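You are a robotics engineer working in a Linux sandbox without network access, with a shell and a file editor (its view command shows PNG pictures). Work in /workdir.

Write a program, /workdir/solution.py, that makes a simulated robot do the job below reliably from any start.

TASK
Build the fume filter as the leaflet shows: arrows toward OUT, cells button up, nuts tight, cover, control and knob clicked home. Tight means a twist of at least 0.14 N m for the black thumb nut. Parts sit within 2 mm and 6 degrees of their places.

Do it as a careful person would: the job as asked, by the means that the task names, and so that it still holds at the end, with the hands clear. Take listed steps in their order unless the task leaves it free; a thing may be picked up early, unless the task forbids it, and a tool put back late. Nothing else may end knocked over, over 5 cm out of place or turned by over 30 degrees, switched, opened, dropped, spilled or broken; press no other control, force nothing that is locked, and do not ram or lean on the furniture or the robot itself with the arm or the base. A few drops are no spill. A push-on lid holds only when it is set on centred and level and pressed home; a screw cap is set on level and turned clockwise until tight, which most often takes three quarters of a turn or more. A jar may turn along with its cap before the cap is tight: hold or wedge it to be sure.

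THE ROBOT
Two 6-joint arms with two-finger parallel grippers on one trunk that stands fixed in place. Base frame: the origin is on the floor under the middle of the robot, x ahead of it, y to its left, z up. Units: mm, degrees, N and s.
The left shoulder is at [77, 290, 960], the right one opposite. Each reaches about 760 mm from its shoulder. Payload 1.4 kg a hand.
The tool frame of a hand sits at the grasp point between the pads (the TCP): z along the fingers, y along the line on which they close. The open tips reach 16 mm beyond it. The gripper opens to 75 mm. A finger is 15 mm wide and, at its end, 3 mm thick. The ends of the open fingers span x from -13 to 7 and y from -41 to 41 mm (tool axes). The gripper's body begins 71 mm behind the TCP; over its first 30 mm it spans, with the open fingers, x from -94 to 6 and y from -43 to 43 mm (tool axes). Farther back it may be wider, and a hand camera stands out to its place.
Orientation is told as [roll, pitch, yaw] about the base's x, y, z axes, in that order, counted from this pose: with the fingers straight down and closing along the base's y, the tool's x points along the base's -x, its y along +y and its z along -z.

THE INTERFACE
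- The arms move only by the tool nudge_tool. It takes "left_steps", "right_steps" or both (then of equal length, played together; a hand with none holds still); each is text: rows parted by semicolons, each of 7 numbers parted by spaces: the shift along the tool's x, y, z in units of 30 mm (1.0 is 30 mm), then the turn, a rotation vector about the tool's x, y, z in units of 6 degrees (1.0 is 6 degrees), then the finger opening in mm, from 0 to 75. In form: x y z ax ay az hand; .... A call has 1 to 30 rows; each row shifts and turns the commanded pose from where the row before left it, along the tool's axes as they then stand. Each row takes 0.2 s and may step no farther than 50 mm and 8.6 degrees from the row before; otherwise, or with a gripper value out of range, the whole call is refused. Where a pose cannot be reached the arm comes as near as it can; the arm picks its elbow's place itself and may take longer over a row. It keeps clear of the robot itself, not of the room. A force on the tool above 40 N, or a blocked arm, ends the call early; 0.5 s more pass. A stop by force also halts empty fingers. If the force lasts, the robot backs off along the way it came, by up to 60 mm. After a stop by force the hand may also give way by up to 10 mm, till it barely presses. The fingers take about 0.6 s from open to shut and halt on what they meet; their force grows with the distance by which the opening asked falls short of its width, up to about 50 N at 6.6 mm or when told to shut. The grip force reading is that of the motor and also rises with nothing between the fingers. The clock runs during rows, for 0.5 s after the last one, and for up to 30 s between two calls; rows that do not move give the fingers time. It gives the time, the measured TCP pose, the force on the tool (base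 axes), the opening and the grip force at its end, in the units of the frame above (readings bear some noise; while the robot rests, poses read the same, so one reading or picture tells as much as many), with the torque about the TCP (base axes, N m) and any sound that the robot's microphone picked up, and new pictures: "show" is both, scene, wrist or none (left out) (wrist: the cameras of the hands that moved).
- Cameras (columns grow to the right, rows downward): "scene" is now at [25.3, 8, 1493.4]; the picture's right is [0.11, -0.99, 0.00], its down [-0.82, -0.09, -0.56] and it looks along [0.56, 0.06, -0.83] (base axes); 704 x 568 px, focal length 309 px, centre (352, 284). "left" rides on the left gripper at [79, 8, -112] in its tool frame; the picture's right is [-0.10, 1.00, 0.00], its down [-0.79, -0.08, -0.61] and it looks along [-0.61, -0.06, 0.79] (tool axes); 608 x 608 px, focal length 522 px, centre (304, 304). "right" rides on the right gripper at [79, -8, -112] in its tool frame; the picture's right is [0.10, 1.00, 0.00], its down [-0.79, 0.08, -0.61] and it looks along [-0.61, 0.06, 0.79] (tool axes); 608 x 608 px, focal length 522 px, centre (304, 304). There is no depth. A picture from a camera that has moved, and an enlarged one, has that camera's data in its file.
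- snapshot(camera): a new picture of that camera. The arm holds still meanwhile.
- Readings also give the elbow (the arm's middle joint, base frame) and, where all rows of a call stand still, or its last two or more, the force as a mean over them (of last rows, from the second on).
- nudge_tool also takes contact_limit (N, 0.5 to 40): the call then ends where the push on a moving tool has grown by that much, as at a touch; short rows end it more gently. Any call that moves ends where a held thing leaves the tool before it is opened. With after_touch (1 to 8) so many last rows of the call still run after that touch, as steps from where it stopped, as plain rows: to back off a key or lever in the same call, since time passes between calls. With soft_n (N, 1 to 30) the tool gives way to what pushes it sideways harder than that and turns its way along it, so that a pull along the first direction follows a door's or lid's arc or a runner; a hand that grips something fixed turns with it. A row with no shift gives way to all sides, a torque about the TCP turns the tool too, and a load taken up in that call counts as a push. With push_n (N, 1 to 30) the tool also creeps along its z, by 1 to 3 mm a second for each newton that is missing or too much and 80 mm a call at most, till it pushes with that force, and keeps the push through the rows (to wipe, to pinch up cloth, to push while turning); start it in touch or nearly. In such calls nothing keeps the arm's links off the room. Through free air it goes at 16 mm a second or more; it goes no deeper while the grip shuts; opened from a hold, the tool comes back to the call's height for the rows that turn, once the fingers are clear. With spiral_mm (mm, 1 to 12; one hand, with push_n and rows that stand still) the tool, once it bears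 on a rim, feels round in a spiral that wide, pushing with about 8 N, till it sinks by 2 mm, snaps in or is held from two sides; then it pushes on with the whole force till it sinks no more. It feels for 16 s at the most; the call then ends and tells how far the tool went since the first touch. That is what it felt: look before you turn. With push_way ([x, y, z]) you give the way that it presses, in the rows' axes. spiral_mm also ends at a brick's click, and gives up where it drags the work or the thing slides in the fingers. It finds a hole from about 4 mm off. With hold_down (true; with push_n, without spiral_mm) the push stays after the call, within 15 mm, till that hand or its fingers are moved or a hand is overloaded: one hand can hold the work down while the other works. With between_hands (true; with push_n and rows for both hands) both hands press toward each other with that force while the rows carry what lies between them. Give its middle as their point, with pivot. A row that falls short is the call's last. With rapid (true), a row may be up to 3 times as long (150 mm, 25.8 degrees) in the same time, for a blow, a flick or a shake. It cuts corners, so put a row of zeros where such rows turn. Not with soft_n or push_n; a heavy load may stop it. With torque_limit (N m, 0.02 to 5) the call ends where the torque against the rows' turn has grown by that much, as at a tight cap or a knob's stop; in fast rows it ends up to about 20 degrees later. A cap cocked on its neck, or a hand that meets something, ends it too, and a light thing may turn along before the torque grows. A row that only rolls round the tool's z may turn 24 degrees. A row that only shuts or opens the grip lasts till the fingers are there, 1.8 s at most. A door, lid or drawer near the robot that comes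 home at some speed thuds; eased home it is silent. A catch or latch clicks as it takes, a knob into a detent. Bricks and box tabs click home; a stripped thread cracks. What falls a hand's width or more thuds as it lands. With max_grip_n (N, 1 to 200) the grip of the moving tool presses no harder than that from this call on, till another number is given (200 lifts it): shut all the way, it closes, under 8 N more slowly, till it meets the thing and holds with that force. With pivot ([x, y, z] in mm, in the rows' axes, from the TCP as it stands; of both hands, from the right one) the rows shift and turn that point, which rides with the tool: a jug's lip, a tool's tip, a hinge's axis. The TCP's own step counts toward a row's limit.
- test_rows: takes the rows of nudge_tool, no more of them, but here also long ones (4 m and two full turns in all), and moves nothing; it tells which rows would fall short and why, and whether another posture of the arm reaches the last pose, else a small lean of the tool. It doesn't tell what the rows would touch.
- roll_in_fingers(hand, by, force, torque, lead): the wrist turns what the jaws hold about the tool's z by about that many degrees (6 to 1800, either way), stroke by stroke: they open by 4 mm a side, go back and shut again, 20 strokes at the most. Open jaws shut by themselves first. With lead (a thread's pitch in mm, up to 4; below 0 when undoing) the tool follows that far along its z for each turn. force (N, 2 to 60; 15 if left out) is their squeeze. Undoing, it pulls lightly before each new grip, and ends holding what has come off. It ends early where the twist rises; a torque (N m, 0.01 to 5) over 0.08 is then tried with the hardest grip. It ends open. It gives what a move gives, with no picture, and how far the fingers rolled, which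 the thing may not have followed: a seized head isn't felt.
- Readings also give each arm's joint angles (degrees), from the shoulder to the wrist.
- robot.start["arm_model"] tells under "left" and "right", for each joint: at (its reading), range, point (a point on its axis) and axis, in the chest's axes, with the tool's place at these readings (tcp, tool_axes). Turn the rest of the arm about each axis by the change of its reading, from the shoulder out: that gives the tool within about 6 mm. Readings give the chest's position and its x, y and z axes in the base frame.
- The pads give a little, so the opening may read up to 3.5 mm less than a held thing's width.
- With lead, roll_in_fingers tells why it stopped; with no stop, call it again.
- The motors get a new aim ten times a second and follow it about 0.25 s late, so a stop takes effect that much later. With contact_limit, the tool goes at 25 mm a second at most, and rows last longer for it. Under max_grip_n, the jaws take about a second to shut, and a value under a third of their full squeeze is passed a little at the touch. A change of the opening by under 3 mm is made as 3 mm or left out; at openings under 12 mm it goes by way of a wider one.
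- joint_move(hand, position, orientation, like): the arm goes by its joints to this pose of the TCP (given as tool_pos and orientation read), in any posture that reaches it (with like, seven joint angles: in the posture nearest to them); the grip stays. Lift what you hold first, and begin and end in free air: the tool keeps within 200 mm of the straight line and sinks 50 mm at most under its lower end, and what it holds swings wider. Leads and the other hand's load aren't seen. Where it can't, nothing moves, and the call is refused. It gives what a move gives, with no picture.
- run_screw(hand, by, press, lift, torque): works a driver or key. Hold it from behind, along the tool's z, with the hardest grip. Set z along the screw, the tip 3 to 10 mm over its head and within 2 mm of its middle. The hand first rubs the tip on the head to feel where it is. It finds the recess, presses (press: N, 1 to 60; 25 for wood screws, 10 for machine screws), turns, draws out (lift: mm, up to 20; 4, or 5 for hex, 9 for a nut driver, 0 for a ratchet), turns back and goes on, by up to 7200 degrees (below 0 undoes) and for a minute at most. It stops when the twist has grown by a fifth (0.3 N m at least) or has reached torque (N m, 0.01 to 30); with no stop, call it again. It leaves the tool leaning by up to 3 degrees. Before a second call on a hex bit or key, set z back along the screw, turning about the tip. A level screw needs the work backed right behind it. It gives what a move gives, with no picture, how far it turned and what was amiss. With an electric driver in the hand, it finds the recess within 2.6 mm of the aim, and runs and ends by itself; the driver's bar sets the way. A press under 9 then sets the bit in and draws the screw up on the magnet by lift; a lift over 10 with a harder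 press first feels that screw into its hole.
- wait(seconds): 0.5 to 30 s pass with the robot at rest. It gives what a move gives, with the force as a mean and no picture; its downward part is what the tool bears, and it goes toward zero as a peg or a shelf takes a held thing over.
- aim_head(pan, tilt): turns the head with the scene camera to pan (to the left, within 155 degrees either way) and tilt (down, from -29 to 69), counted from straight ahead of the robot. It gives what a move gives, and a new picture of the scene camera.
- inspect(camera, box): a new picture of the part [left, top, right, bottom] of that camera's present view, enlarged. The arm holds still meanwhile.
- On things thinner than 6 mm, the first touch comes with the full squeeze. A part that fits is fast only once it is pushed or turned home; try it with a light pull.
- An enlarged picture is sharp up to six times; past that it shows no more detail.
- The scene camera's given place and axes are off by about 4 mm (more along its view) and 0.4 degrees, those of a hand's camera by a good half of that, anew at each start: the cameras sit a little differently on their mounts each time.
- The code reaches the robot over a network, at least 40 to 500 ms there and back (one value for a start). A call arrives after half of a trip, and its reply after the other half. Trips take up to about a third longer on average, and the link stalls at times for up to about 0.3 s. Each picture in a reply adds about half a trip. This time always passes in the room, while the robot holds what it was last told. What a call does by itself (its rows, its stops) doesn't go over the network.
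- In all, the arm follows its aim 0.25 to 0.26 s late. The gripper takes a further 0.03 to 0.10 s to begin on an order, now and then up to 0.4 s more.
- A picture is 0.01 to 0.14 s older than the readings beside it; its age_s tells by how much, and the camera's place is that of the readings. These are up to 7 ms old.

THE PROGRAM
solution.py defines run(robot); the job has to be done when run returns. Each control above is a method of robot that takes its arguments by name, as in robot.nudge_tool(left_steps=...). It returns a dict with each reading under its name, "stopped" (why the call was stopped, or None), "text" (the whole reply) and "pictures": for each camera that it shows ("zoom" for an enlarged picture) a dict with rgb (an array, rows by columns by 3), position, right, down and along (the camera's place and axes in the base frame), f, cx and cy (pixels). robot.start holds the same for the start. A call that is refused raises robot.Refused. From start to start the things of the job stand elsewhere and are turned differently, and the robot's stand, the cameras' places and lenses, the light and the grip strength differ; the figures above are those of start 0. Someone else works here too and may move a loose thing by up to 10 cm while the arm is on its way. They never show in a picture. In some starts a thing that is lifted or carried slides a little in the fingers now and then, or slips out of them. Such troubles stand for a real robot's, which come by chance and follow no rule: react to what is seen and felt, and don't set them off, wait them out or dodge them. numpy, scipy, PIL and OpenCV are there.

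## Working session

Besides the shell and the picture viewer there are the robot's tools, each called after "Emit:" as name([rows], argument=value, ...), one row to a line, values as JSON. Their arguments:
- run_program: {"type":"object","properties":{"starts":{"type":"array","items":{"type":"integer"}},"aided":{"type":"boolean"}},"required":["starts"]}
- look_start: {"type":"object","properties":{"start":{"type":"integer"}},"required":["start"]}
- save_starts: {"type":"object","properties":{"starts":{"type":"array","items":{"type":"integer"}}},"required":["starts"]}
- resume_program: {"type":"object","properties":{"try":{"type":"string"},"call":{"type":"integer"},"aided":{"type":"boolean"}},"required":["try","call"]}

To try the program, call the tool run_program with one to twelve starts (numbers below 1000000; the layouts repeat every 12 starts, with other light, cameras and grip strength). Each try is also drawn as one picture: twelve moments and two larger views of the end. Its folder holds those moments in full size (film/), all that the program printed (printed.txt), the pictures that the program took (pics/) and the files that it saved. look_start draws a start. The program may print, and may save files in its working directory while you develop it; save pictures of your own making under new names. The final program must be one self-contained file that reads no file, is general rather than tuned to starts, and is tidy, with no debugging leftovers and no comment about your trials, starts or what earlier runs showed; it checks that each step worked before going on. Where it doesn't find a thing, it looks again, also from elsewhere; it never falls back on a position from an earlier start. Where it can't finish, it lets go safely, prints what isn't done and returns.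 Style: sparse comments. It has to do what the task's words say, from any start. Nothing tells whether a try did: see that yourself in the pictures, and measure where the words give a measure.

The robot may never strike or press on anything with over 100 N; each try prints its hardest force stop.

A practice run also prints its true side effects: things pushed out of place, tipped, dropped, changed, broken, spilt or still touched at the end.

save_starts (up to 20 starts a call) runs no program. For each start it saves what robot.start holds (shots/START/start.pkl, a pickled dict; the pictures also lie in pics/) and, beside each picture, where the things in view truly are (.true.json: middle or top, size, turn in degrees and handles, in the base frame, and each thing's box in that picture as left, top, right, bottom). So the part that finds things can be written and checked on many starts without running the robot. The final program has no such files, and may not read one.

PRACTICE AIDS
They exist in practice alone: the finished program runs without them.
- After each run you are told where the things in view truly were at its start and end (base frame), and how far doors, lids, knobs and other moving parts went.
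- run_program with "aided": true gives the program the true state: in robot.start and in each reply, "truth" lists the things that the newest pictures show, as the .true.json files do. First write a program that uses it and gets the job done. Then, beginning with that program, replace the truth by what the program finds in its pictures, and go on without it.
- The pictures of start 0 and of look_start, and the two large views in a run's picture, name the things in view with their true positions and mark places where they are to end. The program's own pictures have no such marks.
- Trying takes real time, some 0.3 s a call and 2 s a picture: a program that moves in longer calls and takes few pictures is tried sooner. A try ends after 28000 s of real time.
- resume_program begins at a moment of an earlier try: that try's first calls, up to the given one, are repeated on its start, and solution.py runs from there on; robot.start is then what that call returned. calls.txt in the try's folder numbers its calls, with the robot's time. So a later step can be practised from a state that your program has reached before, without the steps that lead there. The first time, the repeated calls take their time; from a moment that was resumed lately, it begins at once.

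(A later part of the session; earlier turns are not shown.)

```bash
cd /workdir; ls runs | tail -8; wc -l src/*.py
```

```text
040_start92
040_start95
041_start101
041_start102
041_start103
041_start105
041_start106
041_start98
  206 src/a_geo.py
  131 src/b_parts.py
  153 src/c_see.py
  144 src/d_find.py
  384 src/e_arm.py
  264 src/f_bench.py
  230 src/g_plan.py
  442 src/h_job.py
 1954 total
```

```bash
cd /workdir; cat dev/log.sh; cat dev/sum.sh; cat dev/x1.py
```

```text
#!/bin/bash
# usage: log.sh [run-suffix] [from-call] [grep -v pattern]
d=$(ls -d /workdir/runs/*${1} | tail -1); echo $d
awk -v a=${2:-0} '$1+0>=a || $1+0==0' $d/log.txt | grep -Ev "${3:-  look}" | cut -c1-${W:-170}
#!/bin/bash
# usage: sum.sh runNNN [extra grep]   short log of every start of a run
for d in /workdir/runs/${1}_start*; do echo "== $(basename $d)"; grep -E "NOT HOME|make way|DROP|TILTED|CHANGED|Failed|Error|aside|stage|SEAT|stall|missing \['|tight|${2:-zzzz}" $d/log.txt | sed 's/\.0,/,/g; s/\.0\]/]/g; s/  */ /g; s/; the commanded.*//; s/real .*//; s/SEAT \([a-z ]*\)\[[^]]*\]/S \1/' | cut -c1-${W:-125}; done
def go(robot):
    real_run(robot)
```

```bash
cd /workdir; W=230 dev/log.sh 041_start103 700 'zzzz' | awk '$1+0<=745' | head -80; cat src/h_job.py
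```

```text
/workdir/runs/041_start103
 700  1196   look r [ 0.2 -0.1 -0.4 -0.2 -0.  -0. ] base:0.73 hood:0.80 cell:0.92 damp:0.99 damp:0.97 spee:0.81
 701  1199   settle [ 0.8 -0.4  0.1] 0.96 [-0.1 -0.2  0.3 -0.3  0.1 -0.3] [ 39.  51.  62.  64.  89. -24.]
 702  1199   look r [-0.1  0.1  0.2 -0.1 -0.1  0. ] base:0.72 hood:0.80 cell:0.97 damp:0.99 damp:0.98 spee:0.76
 703  1199   look r [-0.  0. -0. -0. -0. -0.] damp:0.99
 703  1199  landed [ 0.6 -0.6  0.7  0.1 -0.3  0.4] 0.97
 703  1199 MARK lined
 705  1203    down [ 0.5  0.  -0.9  0.2 -0.3  0.5] [-0.1  1.5  0.4 -0.3 -0.4 -0.2] [-0.3, 0.32, 1.71]
 706  1204    press 5.00 [-0.5  0.1 -0.9] [0.36, 0.96, 7.65]
 708  1206   look r [ 0.1  0.  -0.4 -0.   0.1  0. ] base:0.66 hood:0.81 cell:0.99 damp:0.90 damp:0.98 spee:0.72
 709  1206   look r [ 0.   0.1 -0.  -0.1 -0.  -0. ] damp:0.98
 709  1206    seen [ 0.7 -0.2 -0.2  0.2 -0.3  0.4] [ 0.  -0.2  0.4 -0.4 -0.1  0. ] [-0.18, 0.15, 0.96]
 709  1206    sits 0.86 [-0.1  0.3  0.2  0.   0.  -0. ]
 715  1213   look r [-0.1 -0.   0.1 -0.   0.  -0. ] base:0.77 hood:0.78 cell:0.90 damp:0.94 damp:0.98 spee:0.80
 715  1213    sits 0.91 [-0.1  0.4 -0.7 -0.  -0.   0. ]
 715  1213 SEAT damper ring [  0. -32.  65.] [-0.1  0.4 -0.7 -0.  -0.   0. ] true [  0.5 -31.9  65. ] yaw 63.00 tilt 0 [801.0, 809.0] real 1118
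 715  1213 fetch thumb nut [ 423.2 -314.6  740.6] right 1.29 22.07 0.01
 718  1219   look r [ 0.2  0.2 -0.8  0.2  0.1  0. ] knob:0.92 thum:0.85 thum:0.87
 719  1224   settle [-0.9 -0.2 -1.3] 0.48 [-0.1  0.1  0.1 -0.1 -0.1 -0. ] [-2. 43. 95. 40. 89. -3.]
 720  1224   look r [ 0.2  0.1 -0.4  0.   0.  -0. ] thum:0.89
 720  1224  landed [-0.1  0.4 -1.6  0.1  0.2 -0.5] 0.23
 721  1226  take thumb nut [-0.1  0.   0.1  0.1  0.2 -0.6]
 723  1229  gap 21.10 22.07 16.30
 727  1238   look r [ 0.3 -0.3  0.1  0.4  0.1 -0. ] base:0.76 hood:0.62[-0.1 -1.6  0.3  1.2  0.3  0.2] damp:0.89 damp:0.88 spee:0.61 thum:0.93
 728  1241   settle [-0.  -0.1 -0. ] 0.10 [-0.  -0.1  0.3 -0.2 -0.   0.1] [ 31.  53.  58.  66.  90. -61.]
 729  1241   look r [-0.2  0.   0.   0.1  0.1  0. ] base:0.77 hood:0.59 damp:0.92 damp:0.95 spee:0.50 thum:0.90
 730  1241   look r [ 0.1  0.1 -0.4  0.1  0.1  0. ] thum:0.91
 730  1241  landed [ 0.2  0.6 -0.8  0.3  0.1  0.1] 0.84
 730  1241 MARK lined
 731  1244    down [-1.2  0.  -0.9  0.2  0.4  0.3] [-0.1  1.1  0.5 -0.6 -0.5 -0.4] [-2.25, -1.02, 1.59]
 732  1246    press 5.00 [-0.1  0.9 -1.1] [3.77, 2.79, 9.78]
 739  1254   look r [ 0.2 -0.1 -0.1  0.1  0.1 -0. ] base:0.74[-1.9  0.6  0.  -0.  -0.   1.7] hood:0.60 cell:0.86 damp:0.01 spee:0.62 thum:0.91
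 739  1254    sits 0.85 [ 0.   0.2 -2.1 -0.1 -0.  -0. ]
 739  1254 SEAT thumb nut [ 0.  52.  80.6] [ 0.   0.2 -2.1 -0.1 -0.  -0. ] true [ 0.3 52.5 81. ] yaw 99.00 tilt 0 [814.0, 827.0] real 1156
 742  1257   look r [-0.  -0.4 -0.9 -0.2  0.1  0. ] base:0.69 hood:0.63[-0.6 -0.7  0.1  1.9  0.3 -0.1] cell:0.96 knob:0.88[-0.1  2.  -0.  -0.  -0.  -0.1] damp:0.01 damp:0.86 thum:0.83
 743  1260   settle [-0.3  0.8 -0. ] 0.44 [ 0.1 -0.   0.1 -0.1 -0.   0.2] [ 32.  46.  68.  62.  89. -88.]
 744  1260   look r [-0.1  0.5  1.4  0.  -0.  -0. ] base:0.68[ 0.8 -2.4 -0.   0.   0.  -0.4] hood:0.63[-0.6 -0.7 -0.1  1.8  0.1 -0.1] cell:0.96 knob:0.87 damp:0.02 damp:0.89 thum:0.80
 744  1260  landed [ 0.2  4.1  1.5  0.1 -0.1  0.3] 2.04
# ---------------------------------------------------------------- handling

def astray(A, B, point, slack):
    """How far a point that rides with the hand at A is to the side of its place at B, in shares of the slack
    along and across the fingers' pads."""
    d, across = apply(A, point) - apply(B, point), B[:3, 1]
    return np.hypot(d @ np.cross(UP, across) / slack[0], d @ across / slack[1])


class Handler(Planner):
    def __init__(self, robot):
        super().__init__(robot)
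        self.steps, self.doubts = list(STEPS), []

    def hover(self, arm, T):
        """Goes to the nearest free place behind T, from where the camera looks at it."""
        arm.travel(T @ shift(0, 0, max(self.floor - arm.lowest(T), 0) / T[2, 2]), self.floor)

    def settle(self, arm, goal, point, slack, tries=5):
        """Comes down on goal from free air, again and again till the point lands within the slack."""
        for k in range(tries):
            drop = max(self.floor - arm.lowest(goal), 24)
            if k or norm(arm.hand.T[:2, 3] - goal[:2, 3]) > 15:
                arm.travel(goal, self.floor, 4)
            arm.come_down(goal, drop)
            dbg.say('  settle', apply(arm.hand.T, point) - apply(goal, point), astray(arm.hand.T, goal, point, slack), arm.q - arm.joints(goal), arm.q.round(0))  #D
            if astray(arm.hand.T, goal, point, slack) < 1 + 0.15 * k:
                return True
        return False

    def land(self, arm, target, goal, point, slack, close=False):
        """Comes down on goal(), which the looks keep putting right, till a look finds the point within the slack."""
        for k in range(5):
            self.settle(arm, goal(), point(), slack)
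            self.look(arm, target, apply(arm.hand.T, point()) if close else None)
            miss = offset(goal(), arm.hand.T)
            dbg.say(' landed', miss, astray(arm.hand.T, goal(), point(), slack))  #D
            if astray(arm.hand.T, goal(), point(), slack) < 1.2 + 0.2 * k and norm(miss[3:]) < 2 + 0.5 * k:
                return
            arm.travel(goal(), self.floor, 4)
        raise Changed('the hand does not come to its place')

    def turn_to(self, arm, opening):
        """Gives the bench over to this arm."""
        for other in self.arms:
            if other is not arm and not other.parked:
                other.park(self.floor)
        arm.opening, arm.parked = min(opening, 75), False

    def take(self, part, plan):
        arm, grasp = plan.arm, plan.grasp
        self.turn_to(arm, plan.opening)

        def goal(lift=0):
            return raised(part.world @ grasp.T, lift)

        self.balked.append(goal())
        for _ in range(3):
            before = arm.joints(goal())
            self.hover(arm, goal())
            self.look(arm, part)
            if abs(arm.joints(goal()) - before).max() < 1.5:
                break
        clear = apply(part.world, part.shape.corners)[:, 2].max() + 5 - arm.lowest(goal())
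        self.land(arm, part, lambda: goal(clear), lambda: (0, 0, TIP), (2 if part.kind.is_round else 3.5, 1.8))
        if not arm.sink_to(goal()[2, 3], 2):
            raise Changed(f'the fingers do not get down beside the {part.kind.name}')
        dbg.say(' take', part.kind.name, offset(goal(), arm.hand.T))  #D
        arm.grip(0, part.kind.squeeze)
        dbg.say(' gap', arm.gap, grasp.width, arm.reply[arm.side + '_gripper_force'])  #D
        if not grasp.width - 4.5 < arm.gap < grasp.width + 2.5:
            arm.grip(plan.opening)
            raise Changed(f'the {part.kind.name} was not gripped')
        self.balked.pop()
        part.attach(arm.hand)
        arm.load, arm.held, arm.origin, part.seat, part.vouched = part, arm.gap, arm.hand.T, None, False
        part.T[1, 3] = inv(grasp.T)[1, 3]

    def let_go(self, arm, opening, parent=None):
        part, arm.load = arm.load, None
        part.attach(parent)
        arm.grip(opening)
        if arm.gap < arm.opening - 1:  # fingers that are wedged between the neighbours would lift them
            arm.grip(max(arm.gap - 3, arm.held + 1.5))
        return part

    def put_down(self, arm, T, opening):
        part = arm.load
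        self.hover(arm, T @ inv(part.T))
        self.settle(arm, raised(T @ inv(part.T), 10), (0, 0, TIP), (6, 6))
        free = arm.push()
        for _ in range(5):
            if not arm.sink_to(arm.hand.T[2, 3] - 6, 3, 4) or arm.push() > free + 4:
                break
        arm.bear(arm.q, part.world[:3, 3], 0)
        self.let_go(arm, opening)
        part.T = settled(part.kind, part.T, self.level)
        self.hover(arm, arm.hand.T)

    def unload(self, arm):
        """Sets whatever the hand holds on the nearest free place."""
        part, grasp = arm.load, Grasp(inv(arm.load.T), arm.held + 1, 0)
        options = [(rank + cost, T) for rank, T in self.places(part) if (cost := strain(arm, T @ grasp.T)) is not None]
        for _, T in sorted(options, key=lambda o: o[0]):
            if put := self.take_cost(arm, part, T, grasp):
                return self.put_down(arm, T, put[1])
        self.put_down(arm, arm.origin @ part.T, grasp.width + 9)

    def relocate(self, part, plan):
        self.take(part, plan)
        self.hover(plan.arm, plan.T @ inv(part.T))
        self.look(plan.arm, part)
        self.put_down(plan.arm, plan.T, plan.release)
        self.look(plan.arm, part)

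    def unblock(self, part, avoid=(), depth=0):
        """Moves one of the parts that keep the hands from this one."""
        found, room = self.obstacles(part)
        if not found or depth > 2:
            raise Failed(f'the {part.kind.name} cannot be reached')
        self.move_aside(found, list(avoid) + room, depth + 1)

    def move_aside(self, parts, avoid, depth=0):
        plans = [(plan, p) for p in parts if (plan := self.detour(p, self.places(p, avoid)))]
        if not plans:
            return self.unblock(parts[0], avoid, depth)
        plan, part = min(plans, key=lambda o: o[0].cost)
        dbg.say('aside', part.kind.name, part.T[:3, 3], plan.T[:3, 3], plan.arm.side)  #D
        self.relocate(part, plan)

    def make_way(self, part):
        """For a part with no way to its seat: frees it, clears the base's surroundings, or brings it near."""
        if not (plan := self.detour(part, self.places(part))):
            return self.unblock(part)
        crowd = [p for p in self.loose() if p is not part and gap(p, self.base, 35) < 35]
        dbg.say('make way', part.kind.name, [p.kind.name for p in crowd])  #D
        if crowd and upness(part.kind, part.world) > 0.7:
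            return self.move_aside(crowd, [Node(self.base.T, shape=APRON)])
        self.relocate(part, plan)

    # the base

    def site(self):
        """A place for the base at the table's edge, where both hands reach it and an upright one reaches the posts."""
        for x in range(330, 430, 5):
            T = shift(x, -62, self.level) @ turn(2, -135)
            if self.room_at(apply(T, rect(150, 126, 0, r=6))).min() >= 5:
                break
        return T

    def track(self, site, n):
        x = offset(self.base.world, site)
        return [moved(self.base.world, x * np.repeat([t, t * t], 3)) for t in np.linspace(0, 1, n)]

    def bring_base(self):
        """Drags the base to its site, as long as its posts are free to be gripped."""
        site, posts = self.site(), [(0, CHANNEL + y, 0) for y in (POST, -POST)]
        for _ in range(0 if any(p.kind is HOOD and p.parent for p in self.parts) else 2):
            if norm(apply(self.base.T, posts) - apply(site, posts), axis=1).max() > 18:
                self.drag(site)

    def drag(self, site):
        way = [Node(T, shape=PLINTH) for T in self.track(site, 11)]
        while blockers := [p for p in self.loose() if min(gap(p, n) for n in way[2:]) < 10 or gap(p, way[-1]) < 20]:
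            self.move_aside(blockers, way)
        best = None
        for _, arm, grasp in self.takes(self.base, self.base.T):
            costs = [strain(arm, n.T @ grasp.T) for n in way[::2]]
            if None not in costs and (take := self.take_cost(arm, self.base, self.base.T, grasp)):
                cost = grasp.cost + take[0] + max(costs)
                if best is None or cost < best.cost:
                    best = SimpleNamespace(cost=cost, arm=arm, grasp=grasp, opening=take[1])
        if best is None:
            return
        arm = best.arm
        dbg.say('drag', arm.side, best.cost, site[:3, 3])  #D
        self.take(self.base, best)
        try:
            arm.glide([arm.joints(T @ inv(self.base.T)) for T in self.track(site, 16)])
        finally:
            self.let_go(arm, best.opening)
            self.base.T = resting(BASE, turn(2, bearing(self.base.T[:3, 0])), *self.base.T[:2, 3], self.level)
        self.hover(arm, arm.hand.T)
        self.look(arm, self.base)

    # seating

    def look_around(self, kind):
        """Searches with the hand cameras for a part that the head does not see."""
        for x, y, roll in itertools.product((420, 540), (100, -200, 330), (0, -60, 60)):
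            arm = self.arms[y < 0]
            self.turn_to(arm, 75)
            arm.travel(arm.upright(np.array([x, y, self.level + 150]), roll), self.floor)
            finder = Finder(self.look(arm, None), self.level, arm.body())
            if (part := finder.find(kind, self.parts, True)) and part.merit > SURE:
                self.welcome(part, finder.view, arm.body())
                return [part]
        raise Changed(f'no {kind.name} is to be seen')

    def fetch(self, step):
        """Takes a part for the step with a grip that can seat it, setting it down once on the way if need be."""
        for _ in range(8):
            if self.stale:
                self.survey()
            parts = [p for p in self.parts if p.kind is step.kind and p.parent and p.seat is None]
            parts = parts or self.loose(step.kind)
            parts = parts or self.look_around(step.kind)
            upright = [p for p in parts if upness(p.kind, p.world) > 0.7]
            plans = [(plan.cost, plan, p) for p in upright if (plan := self.direct(p, p.world, step))]
            if not plans or min(o[0] for o in plans) > 7:
                plans += [(plan.cost + 1, plan, p) for p in upright if (plan := self.staging(p, step))]
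            plans = plans or [(plan.cost, plan, p) for p in parts if p not in upright and (plan := self.righting(p))]
            if not plans:
                self.make_way(parts[0])
                continue
            _, plan, part = min(plans, key=lambda o: o[0])
            dbg.say('fetch' if hasattr(plan, 'seat') else 'stage', part.kind.name, part.T[:3, 3], plan.arm.side, plan.cost, plan.grasp.width, angle((part.world @ plan.grasp.T)[:3, 2], -UP))  #D
            if hasattr(plan, 'seat'):
                self.take(part, plan)
                return part, plan
            self.relocate(part, plan)
        raise Failed(f'the {step.kind.name} cannot be brought to its place')

    def insert(self, arm, part, step, plan):
        """One try at bringing the held part down into its seat. Tells whether it is there."""
        def goal(lift=0):
            return raised(self.base.world @ plan.seat, lift) @ inv(part.T)

        def foot():
            return apply(part.T, (0, 0, part.shape.low[2] * plan.seat[2, 2]))

        def height():
            return arm.hand.T[2, 3] - goal(plan.lift)[2, 3]

        def rep(t): dbg.say('   ' + t, offset(self.base.world @ plan.seat, part.world), backward(arm.sign, arm.aim) - arm.q, arm.reply.get(arm.side + '_mean force'))  #D
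        self.hover(arm, goal())
        self.look(arm, part)
        slack = (1.4, 0.7) if part.kind in PANELS else (0.9, 0.9)
        self.land(arm, part, lambda: goal(step.entry + 4), foot, slack, close=True)
        dbg.mark(self, 'lined')  #D
        arm.sounds, stalled = '', np.inf
        while not arm.sink_to(goal(plan.lift)[2, 3], 1) and step.grip + 1.5 < height() < stalled - 2:
            stalled = height()
            rep('stall')  #D
            arm.seek(3)
            rep('seek')  #D
        rep('down')  #D
        if plan.lift and height() < 3.5:
            if height() < -2:
                arm.rise(-height())
            return True
        if height() + plan.lift > max(step.caught, step.grip + 3.5):
            return False
        arm.press(lambda: part.world[:3, 3], 20 if step.clicks else 5, step.clicks)
        if part.kind is NUT or 'snap' in arm.sounds:
            return True
        view = self.look(arm, part, part.world[:3, 3])
        rep('seen')  #D
        return self.height(view, part, plan.seat, self.parts + arm.body()) < step.caught

    def press_home(self, arm, part, step, R, force):
        """Presses on the part's top with the fingertips, beside a shaft or stud if it has one."""
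        def top():
            middle, half = part.kind.handle
            return apply(part.world, middle) + half[2] * UP

        def goal(lift):
            return raised(frame(R, top()) @ shift(0, 0, -TIP), lift)

        arm.grip({CONTROL: 13, RING: 9}.get(part.kind, 0), 15)
        self.land(arm, part, lambda: goal(14), lambda: (0, 0, TIP), (2, 1.6))
        arm.sink_to(goal(-step.caught - 4)[2, 3], 1)
        arm.press(lambda: apply(arm.hand.T, (0, 0, TIP)), force, step.clicks)

    def set_in(self, step):
        """Brings a part into its guide and lets go of it."""
        self.bring_base()
        part, plan = self.fetch(step)
        arm = plan.arm
        for _ in range(3):
            try:
                if self.insert(arm, part, step, plan):
                    break
            except Changed:
                miss = offset(self.base.world @ plan.seat, part.world)
                if norm(miss[:2]) < 10 and arm.slipped or norm(miss[:2]) < 2 and miss[2] < step.caught:
                    break
                raise
        else:
            raise Changed(f'the {part.kind.name} does not go in')
        self.let_go(arm, plan.grasp.width + 6, self.base)
        part.T = plan.seat
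        return part, plan

    def secure(self, step, part, plan):
        """Looks at the part in its guide and presses it home if need be. Tells whether it is home."""
        arm, seat = plan.arm, plan.seat
        self.turn_to(arm, arm.opening)
        for presses in range(3):
            hand = self.base.world @ seat @ plan.grasp.T
            self.hover(arm, hand)
            view, others = self.look(arm, self.base), self.parts + arm.body()
            height = self.height(view, part, seat, others)
            dbg.seat(self, part, seat)  #D
            silent = step.clicks and 'snap' not in arm.sounds
            if height < step.slack and not silent or height > step.caught + 2 or presses == 2:
                break
            self.press_home(arm, part, step, hand[:3, :3], 32 if step.clicks else (12, 25)[presses])
        if height > step.slack or view.orient(part, others):
            if view.support(part, others)[0] < 0.45:
                self.forget(part)
            self.stale = True
            dbg.say('NOT HOME', part.kind.name)  #D
            return False
        if silent:
            self.doubts.append(f'the {part.kind.name} is down, but no click was heard')
        part.seat = part.T = seat
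        return True

    def install(self, step):
        for _ in range(4):
            part, plan = self.attempt(self.set_in, step)
            if self.attempt(self.secure, step, part, plan):
                return part
        raise Failed(f'the {step.kind.name} does not stay in its place')

    def tighten(self, nut):
        """Runs the nut down in half turns, till it takes well over the twist asked for."""
        def centre():
            return apply(self.base.world, (*nut.seat[:2, 3], 70 + TIP))

        def effort(arm):
            costs = [strain(arm, arm.upright(centre(), roll), lift) for roll, lift in ((95, 30), (0, 0), (-95, 0))]
            return np.inf if None in costs else sum(costs)

        arm = min(self.arms, key=effort)
        if effort(arm) == np.inf:
            raise Failed('the nut is out of reach')
        self.turn_to(arm, 38)
        self.hover(arm, arm.upright(centre(), 95))
        self.look(arm, self.base)
        self.land(arm, self.base, lambda: raised(arm.upright(centre(), 95), 24), lambda: (0, 0, TIP), (2, 2))
        if not arm.sink_to(centre()[2], 2):
            raise Changed('the fingers do not get down beside the nut')
        for _ in range(22):
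            arm.grip(0, 50)
            if abs(arm.gap - 21) > 2.5:
                raise Changed('the nut was not gripped')
            twist, angle_rolled = arm.wring(np.r_[centre()[:2], arm.hand.T[2, 3] - 3], -95, 0.24, bool(nut.twists))
            nut.seat = raised(nut.seat, max(NUT_HOME - nut.seat[2, 3], -angle_rolled / 360))
            nut.twists = nut.twists + [twist] if twist > 0.07 else []
            arm.grip(38)
            if twist > 0.2 or len(nut.twists) > 3:
                break
            arm.unwind(centre(), 95)
            self.look(arm, self.base)
        if max(nut.twists, default=0) < 0.16:
            self.doubts.append('a thumb nut did not take the twist asked for')
        self.hover(arm, arm.hand.T)
        home = frame(nut.seat[:3, :3], (*nut.seat[:2, 3], NUT_HOME))
        if self.height(self.look(arm, self.base), nut, home, self.parts + arm.body()) > 2.5:
            self.doubts.append('a thumb nut is not seen down on its ring')
        nut.T = nut.seat = home
        dbg.seat(self, nut, nut.seat)  #D

    # the whole job

    def withdraw(self):
        """Empties the hands and takes them up."""
        for arm in self.arms:
            if arm.slipped:
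                self.forget(arm.load)
                arm.load, arm.slipped = None, False
            if not arm.load and not arm.parked and arm.opening < arm.gap - 3:
                arm.relax()
                arm.grip(arm.gap + 8)
            if not arm.parked and arm.lowest(arm.hand.T) < self.floor - 4:
                arm.rise(self.floor - arm.lowest(arm.hand.T))
            if arm.load:
                self.unload(arm)

    def attempt(self, action, *arguments):
        """Does the action, and starts it afresh after a look round whenever things are not as thought."""
        for k in range(10):
            try:
                if k:
                    self.withdraw()
                    self.survey()
                return action(*arguments)
            except (Changed, self.robot.Refused, ValueError) as change:
                dbg.say('CHANGED', change if isinstance(change, Changed) else traceback.format_exc())  #D
                reason = change
        raise Failed(reason)

    def begin(self):
        for arm in self.arms:
            arm.wake()
        self.survey()

    def review(self):
        """A last look from the head at what shows of the finished filter."""
        self.survey()
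        view = self.closeup(self.base.T[:3, 3] + 40 * UP, 260)
        shown = [p for p in self.parts if p.kind in (HOOD, COVER, KNOB, NUT)]
        fit([view], shown + [self.base], {self.base: (4, 4, 2, 0.5, 0.5, 2)}, self.parts, (3, 2, 1.5, 1, 0.7, 0.7))
        dbg.say('review', [(p.kind.name, round(view.support(p, self.parts, 1.0)[0], 2)) for p in shown])  #D
        self.doubts += [f'the {p.kind.name} is not seen in its place at the end' for p in shown
                        if view.support(p, self.parts, 1.0)[0] < 0.3]

    def build(self):
        self.attempt(self.begin)
        while self.steps:
            part = self.install(self.steps[0])
            if part.kind is NUT:
                self.attempt(self.tighten, part)
            self.steps.pop(0)
        self.attempt(self.review)

    def give_up(self):
        """Sets down what is held and clears the hands, as far as that can still be done."""
        for _ in range(3):
            try:
                self.withdraw()
                for arm in self.arms:
                    arm.park(self.floor)
                return
            except (Changed, self.robot.Refused, ValueError):
                continue


def run(robot):
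    job = Handler(robot)
    try:
        job.build()
    except Failed as reason:
        print('Stopped:', reason)
        print('Not done:', ', '.join(step.kind.name for step in job.steps) or 'the last check')
        job.give_up()
    else:
        print('The filter is built.')
    for doubt in job.doubts:
        print('Unsure:', doubt)
```

```bash
cd /workdir; cat src/e_arm.py
```

```text
# ---------------------------------------------------------------- the arms

DOWN = np.diag([-1.0, 1.0, -1.0, 1.0])
TOOL = DOWN @ shift(44, 0, 166.3)
LIMITS = np.array([[-70, -30, 30, -80, 12, -112], [95, 100, 150, 84, 168, 112]])
TIP = 16
SAG, PLAY = np.array([0, 0.35, -0.2, 0.1, 0, 0]), np.array([0.4, 1.4, 0.65, 0.65, 0.7, 0.6])
STIFFNESS = np.array([80, 80, 80, 10, 10, 10]) * 1000 * DEG ** 2
# joint zeros, tool mount, stand, sag of the joints that bear weight, and what holds only near the last look
ERRORS = np.r_[[1.5] * 6, [2.0] * 3, [0.5] * 3, [6.0] * 3, [0.5] * 3, [1.5] * 4, [1.2] * 3, [0.3] * 3]


def finger_shape(s):
    cuts = ((TIP, -6, 3), (-13, -28, 7.5), (-34, -52, 16), (-44, -66, 20), (-65, -66, 20))
    return Shape([Solid([(x, s * y, z) for z, back, t in piece for x in (back, 7) for y in (0, t)], step=3)
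                  for piece in (cuts[:2], cuts[1:])])


def finger_outline(s):
    inner = [(4.5, 0, 15), (-4.9, 0, 15), (-11.5, 0, 8.2), (-20.4, 0, -2.8), (-27, 0, -13.8)]
    outer = [(6.5, s * y, z) for y, z in ((2, 15.2), (3.4, 8.2), (5.3, -2.8), (7.2, -12.8), (14.3, -29.8))]
    shape = finger_shape(s)
    shape.solids = []
    shape.edges = np.vstack([stroke(a, b, -UP, -UP, step=1.5) for line in (inner, outer)
                             for a, b in zip(line, line[1:])])
    return shape


FINGERS = [finger_shape(s) for s in (1, -1)]
PALM = Shape([block(101, 116, -85, -65, -43.5, step=6), block(68, 68, -200, -85, -44, step=6)])
CAMERA = Shape([block(44, 44, -32, -1, step=5)])


def links(sign, q):
    T, out = shift(60, 300 * sign, 960), []
    for step, axis, a in (((0, 0, 0), 2, -sign * q[0]), ((20, 0, 0), 1, q[1]), ((0, 0, 264), 1, q[2] - 90),
                          ((245, 0, 60), 1, q[3] - 90), ((0, 0, -74), 0, sign * (q[4] - 90)),
                          ((0, 0, 0), 2, sign * q[5])):
        T = T @ shift(*step) @ turn(axis, a)
        out.append(T)
    return out


def forward(sign, q):
    return links(sign, q)[-1] @ TOOL


def backward(sign, T):
    """Joint angles for a tool pose, with the elbow stretched where it is out of reach."""
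    W = T @ inv(TOOL)
    w = W[:3, 3] - (60, 300 * sign, 960)
    swing = bearing(w)
    M = turn(2, -swing) @ W
    pitch = np.arctan2(M[0, 2], M[2, 2])
    x, z = np.hypot(*w[:2]) - 20 + 74 * np.sin(pitch), w[2] + 74 * np.cos(pitch)
    fore = np.hypot(245, 60)
    bend = np.arccos(np.clip((x * x + z * z - 264 ** 2 - fore ** 2) / (2 * 264 * fore), -1, 1))
    shoulder = np.arctan2(x, z) - np.arctan2(fore * np.sin(bend), 264 + fore * np.cos(bend))
    elbow = bend + np.arctan2(60, 245)
    return np.array([-sign * swing * DEG, shoulder, elbow, pitch + np.pi - shoulder - elbow,
                     np.pi / 2 - sign * np.arcsin(np.clip(M[1, 2], -1, 1)),
                     sign * np.arctan2(M[1, 0], M[1, 1])]) / DEG


def jacobian(sign, q, point):
    """Shift of the point (mm) and turn (degrees) for a degree of each joint."""
    frames = links(sign, q)
    axes = np.array([s * T[:3, k] for T, k, s in zip(frames, (2, 1, 1, 1, 0, 2), (-sign, 1, 1, 1, sign, sign))])
    return np.r_[DEG * np.cross(axes, point - np.array([T[:3, 3] for T in frames])).T, axes.T]


def within(q, margin=0):
    return ((q > LIMITS[0] + margin) & (q < LIMITS[1] - margin)).all()


class Arm:
    """Poses given to an arm are true ones: it learns how its readings err and how its joints lag."""

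    def __init__(self, robot, side):
        self.robot, self.side, self.sign = robot, side, 1 if side == 'left' else -1
        self.hand = Node(np.eye(4), None, PALM, 2)
        self.fingers = [Node(np.eye(4), self.hand, shape, 1) for shape in FINGERS]
        self.error, self.doubt, self.last_look = np.zeros(len(ERRORS)), np.diag(ERRORS ** 2), np.zeros(6)
        self.landings = [(np.zeros(6), np.zeros(6))] * 4
        self.load, self.held, self.origin, self.slipped = None, 0, None, False
        self.force, self.sounds, self.twists, self.parked = 200, '', [0.09] * 3, False
        self.read(robot.start)
        self.aim, self.opening = self.reading, min(self.gap, 75)
        self.mount = inv(self.reading) @ camera_frame(robot.start['pictures'][side])
        self.camera = Node(self.mount, self.hand, CAMERA)

    # what the readings mean

    def read(self, reply):
        self.reply, self.gap = reply, reply[self.side + '_opening']
        R = Rotation.from_euler('xyz', reply[self.side + '_orientation'], degrees=True).as_matrix()
        self.stand_at(frame(R, reply[self.side + '_tool_pos']) @ DOWN)
        for s, finger in zip((1, -1), self.fingers):
            finger.T = shift(0, s * self.gap / 2, 0)

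    def stand_at(self, reading):
        self.reading, self.q = reading, backward(self.sign, reading)
        self.hand.T = self.pose(self.q)

    def nearness(self, q):
        return np.exp(-(norm(q - self.last_look) / 40) ** 2)

    def error_map(self, q, near):
        T = forward(self.sign, q)
        J = jacobian(self.sign, q, T[:3, 3])
        stand = np.eye(6)
        stand[:3, 3:] = DEG * np.cross(np.eye(3), T[:3, 3] - (450, 0, 800)).T
        weight = -jacobian(self.sign, q, apply(T, (-30, 0, -110)))[2] / (DEG * np.array([1, 400, 250, 100, 100, 1]))
        return np.c_[J, np.kron(np.eye(2), T[:3, :3]), stand, (J * weight)[:, 1:5], near * np.eye(6)]

    def misreading(self, q):
        return self.error_map(q, self.nearness(q)) @ self.error

    def pose(self, q):
        return moved(forward(self.sign, q), self.misreading(q))

    def joints(self, T, rounds=2):
        q = backward(self.sign, T)
        for _ in range(rounds):
            q = backward(self.sign, moved(T, -self.misreading(q)))
        return q

    def expect(self):
        """The covariance of the hand's pose before a look from here."""
        keep = np.r_[np.ones(len(ERRORS) - 6), [0.97 * self.nearness(self.q)] * 6]
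        self.error, self.last_look = self.error * keep, self.q
        self.doubt = self.doubt * np.outer(keep, keep) + np.diag((1 - keep ** 2) * ERRORS ** 2)
        self.hand.T = self.pose(self.q)
        H = self.error_map(self.q, 1)
        return H @ self.doubt @ H.T

    def learn(self, covariance):
        """Takes the hand's pose as a look has just measured it."""
        H = self.error_map(self.q, 1)
        S = H @ self.doubt @ H.T
        gain = self.doubt @ H.T @ np.linalg.inv(S)
        self.error = self.error + gain @ (offset(self.reading, self.hand.T) - H @ self.error)
        self.doubt = self.doubt - gain @ (S - covariance) @ gain.T

    def view(self, around=None, width=0):
        """A picture of the hand camera; enlarged, if a point and a width in mm are given."""
        if around is None:
            reply = self.robot.snapshot(camera=self.side)
            picture = reply['pictures'][self.side]
            self.wide = View(picture, self.camera)
        else:
            u, depth = self.wide.project(around)
            half = np.clip(width / 2 * self.wide.f / depth, 55, 300)
            u = np.clip(u, half, self.wide.size - half)
            reply = self.robot.inspect(camera=self.side, box=np.r_[u - half, u + half].tolist())
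            picture = reply['pictures']['zoom']
        self.sounds += str(reply.get('heard', ''))
        self.stand_at(camera_frame(picture) @ inv(self.mount))
        return self.wide if around is None else View(picture, self.camera)

    def wake(self):
        """Measures how the camera sits on the hand."""
        self.relax()
        self.grip(75)
        reply = self.call('nudge_tool', show='wrist', **{self.side + '_steps': '0 0 0 0 0 0 75'})
        picture = reply['pictures'][self.side]
        self.mount = self.camera.T = told = inv(self.reading) @ camera_frame(picture)
        view = View(picture, self.camera)
        edges = [Node(f.T, self.hand, finger_outline(s)) for s, f in zip((1, -1), self.fingers)]
        samples = [view.normals(e, view.contour(e, [])) for e in edges]
        miss, _ = view.best_shift(np.vstack([s[1] for s in samples]), np.vstack([s[2] for s in samples]), 28)
        self.camera.T = told @ shift(*(-miss * 140 / view.f), 0)
        fit([view], edges, {self.camera: [2] * 3 + [0.2] * 3}, [], (1.5, 1.5, 1, 0.7, 0.5, 0.4), {self.camera: told})

    # the hand's room

    def body(self, T=None, opening=None):
        """The hand's pieces; at another pose and opening, if given."""
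        if T is None:
            return self.fingers + [self.hand]
        return [Node(T @ shift(0, s * opening / 2, 0), shape=f) for s, f in zip((1, -1), FINGERS)] + [
            Node(T, shape=PALM), Node(T @ self.camera.T, shape=CAMERA)]

    def lowest(self, T):
        pieces = self.body(T, self.gap) + ([Node(T @ self.load.T, shape=self.load.shape)] if self.load else [])
        return min(apply(n.T, n.shape.corners)[:, 2].min() for n in pieces)

    def leaning(self, T, elbow=34):
        """Joint angles for T, with the hand leant outward as far as the reach demands."""
        q = self.joints(T)
        T = moved(T, -self.misreading(q))
        axis = np.r_[0, 0, 0, -links(self.sign, q)[0][:3, 1]]
        low, high = 0, 45
        while (q[2] < elbow or q[3] > LIMITS[1, 3] or low) and high - low > 0.02:
            q = backward(self.sign, moved(T, axis * (lean := (low + high) / 2)))
            low, high = (lean, high) if q[2] < elbow or q[3] > LIMITS[1, 3] else (max(low, 1e-6), lean)
        return q

    # moving

    def call(self, name, **arguments):
        reply = getattr(self.robot, name)(**arguments)
        self.read(reply)
        self.sounds += str(reply.get('heard', ''))
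        self.slipped = bool(self.load) and (self.slipped or 'left the tool' in str(reply['stopped'])
                                            or self.gap < self.held - 3)
        if reply['stopped'] or name == 'joint_move':
            self.aim = self.reading
        return reply

    def send(self, aims, **options):
        """Plays commanded poses as rows."""
        rows, last = [], self.aim
        for T in aims:
            x = offset(last, T)
            n = int(max(norm(x[:3]) / 45, norm(x[3:]) / 8)) + 1
            for k in range(n):
                A = moved(last, x * k / n)[:3, :3]
                rows.append((moved(last, x * (k + 1) / n), np.r_[x[:3] @ A / 30, x[3:] @ A / 6] / n))
            last = T
        for i in range(0, len(rows), 30):
            text = '; '.join(' '.join(f'{v:.5f}' for v in (*row, self.opening)) for _, row in rows[i:i + 30])
            self.aim = rows[i:i + 30][-1][0]
            if stop := self.call('nudge_tool', **{self.side + '_steps': text}, **options)['stopped']:
                raise Changed(stop)

    def lag(self, q, way):
        """Where the joints come to rest beside their command, after moving that way."""
        weights = np.array([np.exp(-(norm(q - at) / 25) ** 2) + 0.04 for at, _ in self.landings])
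        return SAG - way * PLAY + weights @ np.array([miss for _, miss in self.landings]) / weights.sum()

    def leads(self, start, path, way, pace=5):
        """Commands that take the joints from start along the path; they jump the play where a joint turns back."""
        aims = []
        for q in path:
            step = q - start
            if (turned := np.sign(step) * (abs(step) > 0.06)).tolist() != way.tolist():
                way = turned
                aims.append(start - self.lag(start, way))
            n = int(abs(step).max() / pace) + 1
            aims += [start + step * (k + 1) / n - self.lag(q, way) for k in range(n)]
            start = q
        return aims

    def follow(self, aims, **options):
        self.send([forward(self.sign, q) for q in aims + aims[-1:] * 2], **options)

    def glide(self, path, pace=5, **options):
        self.follow(self.leads(self.q, path, np.full(6, np.nan), pace), **options)

    def line(self, T, pace=8, **options):
        start, elbow = self.hand.T, min(self.q[2] - 0.5, self.joints(T)[2] - 0.5, 34)
        x = offset(start, T)
        n = int(max(norm(x[:3]) / pace, norm(x[3:]) / 4)) + 1
        self.glide([self.leaning(moved(start, x * (k + 1) / n), max(elbow, 26)) for k in range(n)], **options)

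    def rise(self, h):
        self.line(raised(self.hand.T, h), 12)

    def travel(self, T, floor, near=0):
        """Goes over to T with nothing of the hand or its load lower than floor on the way."""
        def aloft(A):
            return raised(A, max(floor - self.lowest(A), 0))

        if (h := floor - self.lowest(self.hand.T)) > 4:
            self.rise(h)
        self.relax()
        start, end = self.q, self.leaning(aloft(T))
        n = int(abs(end - start).max() / 14) + 1
        if abs(end - start).max() > near:
            self.glide([self.leaning(aloft(self.pose(start + (end - start) * (k + 1) / n))) for k in range(n)], 7)

    def come_down(self, T, drop):
        """Comes straight down on T. Each joint first takes up its play, so that it lands the same each time."""
        n = int(np.ceil(drop / 8))
        elbow = np.clip(self.joints(T)[2] - 3, 26, 34)
        path = np.array([self.leaning(raised(T, drop * k / n), elbow) for k in range(n, -1, -1)])
        way = np.array([-1, 1, 1 if path[-1, 2] > path[-2, 2] else -1, -1, -1, -1])
        start = path[0] - 2 * way
        aims = self.leads(self.q, [start], np.zeros(6)) + [q - self.lag(path[-1], way) for q in (start, *path)]
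        self.follow(aims)
        self.landings.append((self.q, np.clip(self.q - aims[-1] - SAG + way * PLAY, -1.5, 1.5)))

    def sink(self, h):
        """Carries a descent on by h, with the joints lagging as they do now."""
        n = int(abs(h) / 8) + 1
        lead = backward(self.sign, self.aim) - self.q
        self.follow([self.joints(raised(self.hand.T, -h * (k + 1) / n)) + lead for k in range(n)])

    def push(self):
        """The downward push that the hand reads, with the joints' friction."""
        return self.reply.get(self.side + '_mean force', self.reply[self.side + '_wrist_force'])[2]

    def sink_to(self, z, slack, force=10):
        """Sinks to that height, pressing only lightly on what is in the way. Tells whether it got there."""
        short, free = 0, self.push()
        while (h := self.hand.T[2, 3] - z) > slack and short < 7 and self.push() < free + force:
            step = min(h + min(short, 3), 14)
            self.sink(step)
            short += max(self.hand.T[2, 3] - z - h + step, 0.3)
        return h <= slack

    def pressing(self, q, force):
        """How far the command has to lie beside q for the fingertips to press straight down."""
        return -force * jacobian(self.sign, q, apply(forward(self.sign, q), (0, 0, TIP)))[2] / STIFFNESS

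    def bear(self, q, point, force):
        """Presses straight down at the point, from the joint angles q."""
        lead = -force * jacobian(self.sign, q, point - self.hand.T[:3, 3] + self.reading[:3, 3])[2] / STIFFNESS
        start, end = backward(self.sign, self.aim), q + lead - SAG + PLAY * np.tanh(lead)
        self.follow([start + (end - start) * k / 3 for k in (1, 2, 3)])

    def upright(self, centre, roll):
        """The hand pointing straight down, rolled against the way that the arm stretches."""
        return shift(*centre) @ turn(2, bearing(centre - (60, 300 * self.sign, 0)) + roll) @ DOWN

    def roll(self):
        return wrap(bearing(self.hand.T[:3, 0]) - bearing(self.upright(self.hand.T[:3, 3], 0)[:3, 0]))

    def unwind(self, centre, to):
        """Rolls the open hand back about its TCP."""
        rolls = np.linspace(self.roll(), to, int(abs(to - self.roll()) / 7.9) + 2)[1:]
        self.glide([self.joints(self.upright(centre, a)) for a in rolls], 9)

    def twist(self):
        """The clockwise twist that the hand gives, beyond the wrist's own friction."""
        readings, idle = [self.reply[self.side + '_ft_torque'][2]], np.median(self.twists)
        if readings[0] > idle + 0.05:
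            readings += [self.call('wait', seconds=0.5)[self.side + '_ft_torque'][2] for _ in range(3)]
        self.twists.append(np.mean(readings))
        return self.twists[-1] - idle

    def wring(self, centre, end, torque, loaded):
        """Rolls clockwise to the end or up to the torque, by small steps once the twist rises. It presses down
        meanwhile, so that the work does not turn along. Returns the greatest twist and the angle rolled."""
        start, roll, most, small = self.roll(), self.roll(), 0, 0
        while roll > end and most < torque and small < 7:
            loaded = loaded or most > 0.07
            rolls = [roll - 4.5] if loaded else np.linspace(roll, max(roll - 27, end), 5)[1:]
            aims = [self.joints(self.upright(centre, a)) for a in rolls]
            self.follow([q - SAG + self.pressing(q, 18 if loaded else 11) for q in aims])
            roll, most, small = rolls[-1], max(most, self.twist()), small + loaded
            dbg.say('  wring', roll, self.twists[-1], most, backward(self.sign, self.aim)[5] - self.q[5], self.hand.T[:3, 3] - centre, self.gap) if most > 0.05 or roll <= end else None  #D
        self.relax()
        return most, start - roll

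    def press(self, point, most, clicks):
        """Presses down ever harder, till it clicks or the hand slides off."""
        start = self.hand.T
        for force in np.linspace(5, most, int(np.ceil(most / 5))):
            try:
                self.bear(self.q, point(), force)
            except Changed:  # a part that gives way all at once can set off the force stop
                if self.slipped:
                    raise
            dbg.say('   press', force, offset(start, self.hand.T)[:3], self.reply.get(self.side + '_mean force'))  #D
            if clicks and 'snap' in self.sounds or norm(offset(start, self.hand.T)[:2]) > 3 + 0.25 * force:
                break
        self.bear(self.q, point(), 0)

    def seek(self, width, force=8):
        """Feels round for the hole that the load belongs in."""
        self.call('nudge_tool', push_n=force, spiral_mm=width, push_way=(-self.hand.T[2, :3]).tolist(),
                  **{self.side + '_steps': f'0 0 0 0 0 0 {self.opening}'})
        self.relax()

    def relax(self):
        """Brings the command into line with the readings."""
        try:
            self.call('joint_move', hand=self.side, position=self.reply[self.side + '_tool_pos'],
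                      orientation=self.reply[self.side + '_orientation'])
        except self.robot.Refused:
            self.send([self.reading])

    def grip(self, opening, force=None):
        self.opening = float(np.clip(opening, 0, 75))
        self.force = force or self.force
        self.send([self.aim], max_grip_n=self.force)
        self.send([self.aim] * 2)

    def park(self, floor):
        self.travel(shift(250, 80 + 420 * self.sign, 960) @ turn(2, 10 + 20 * self.sign) @ DOWN, floor)
        self.parked = True
```

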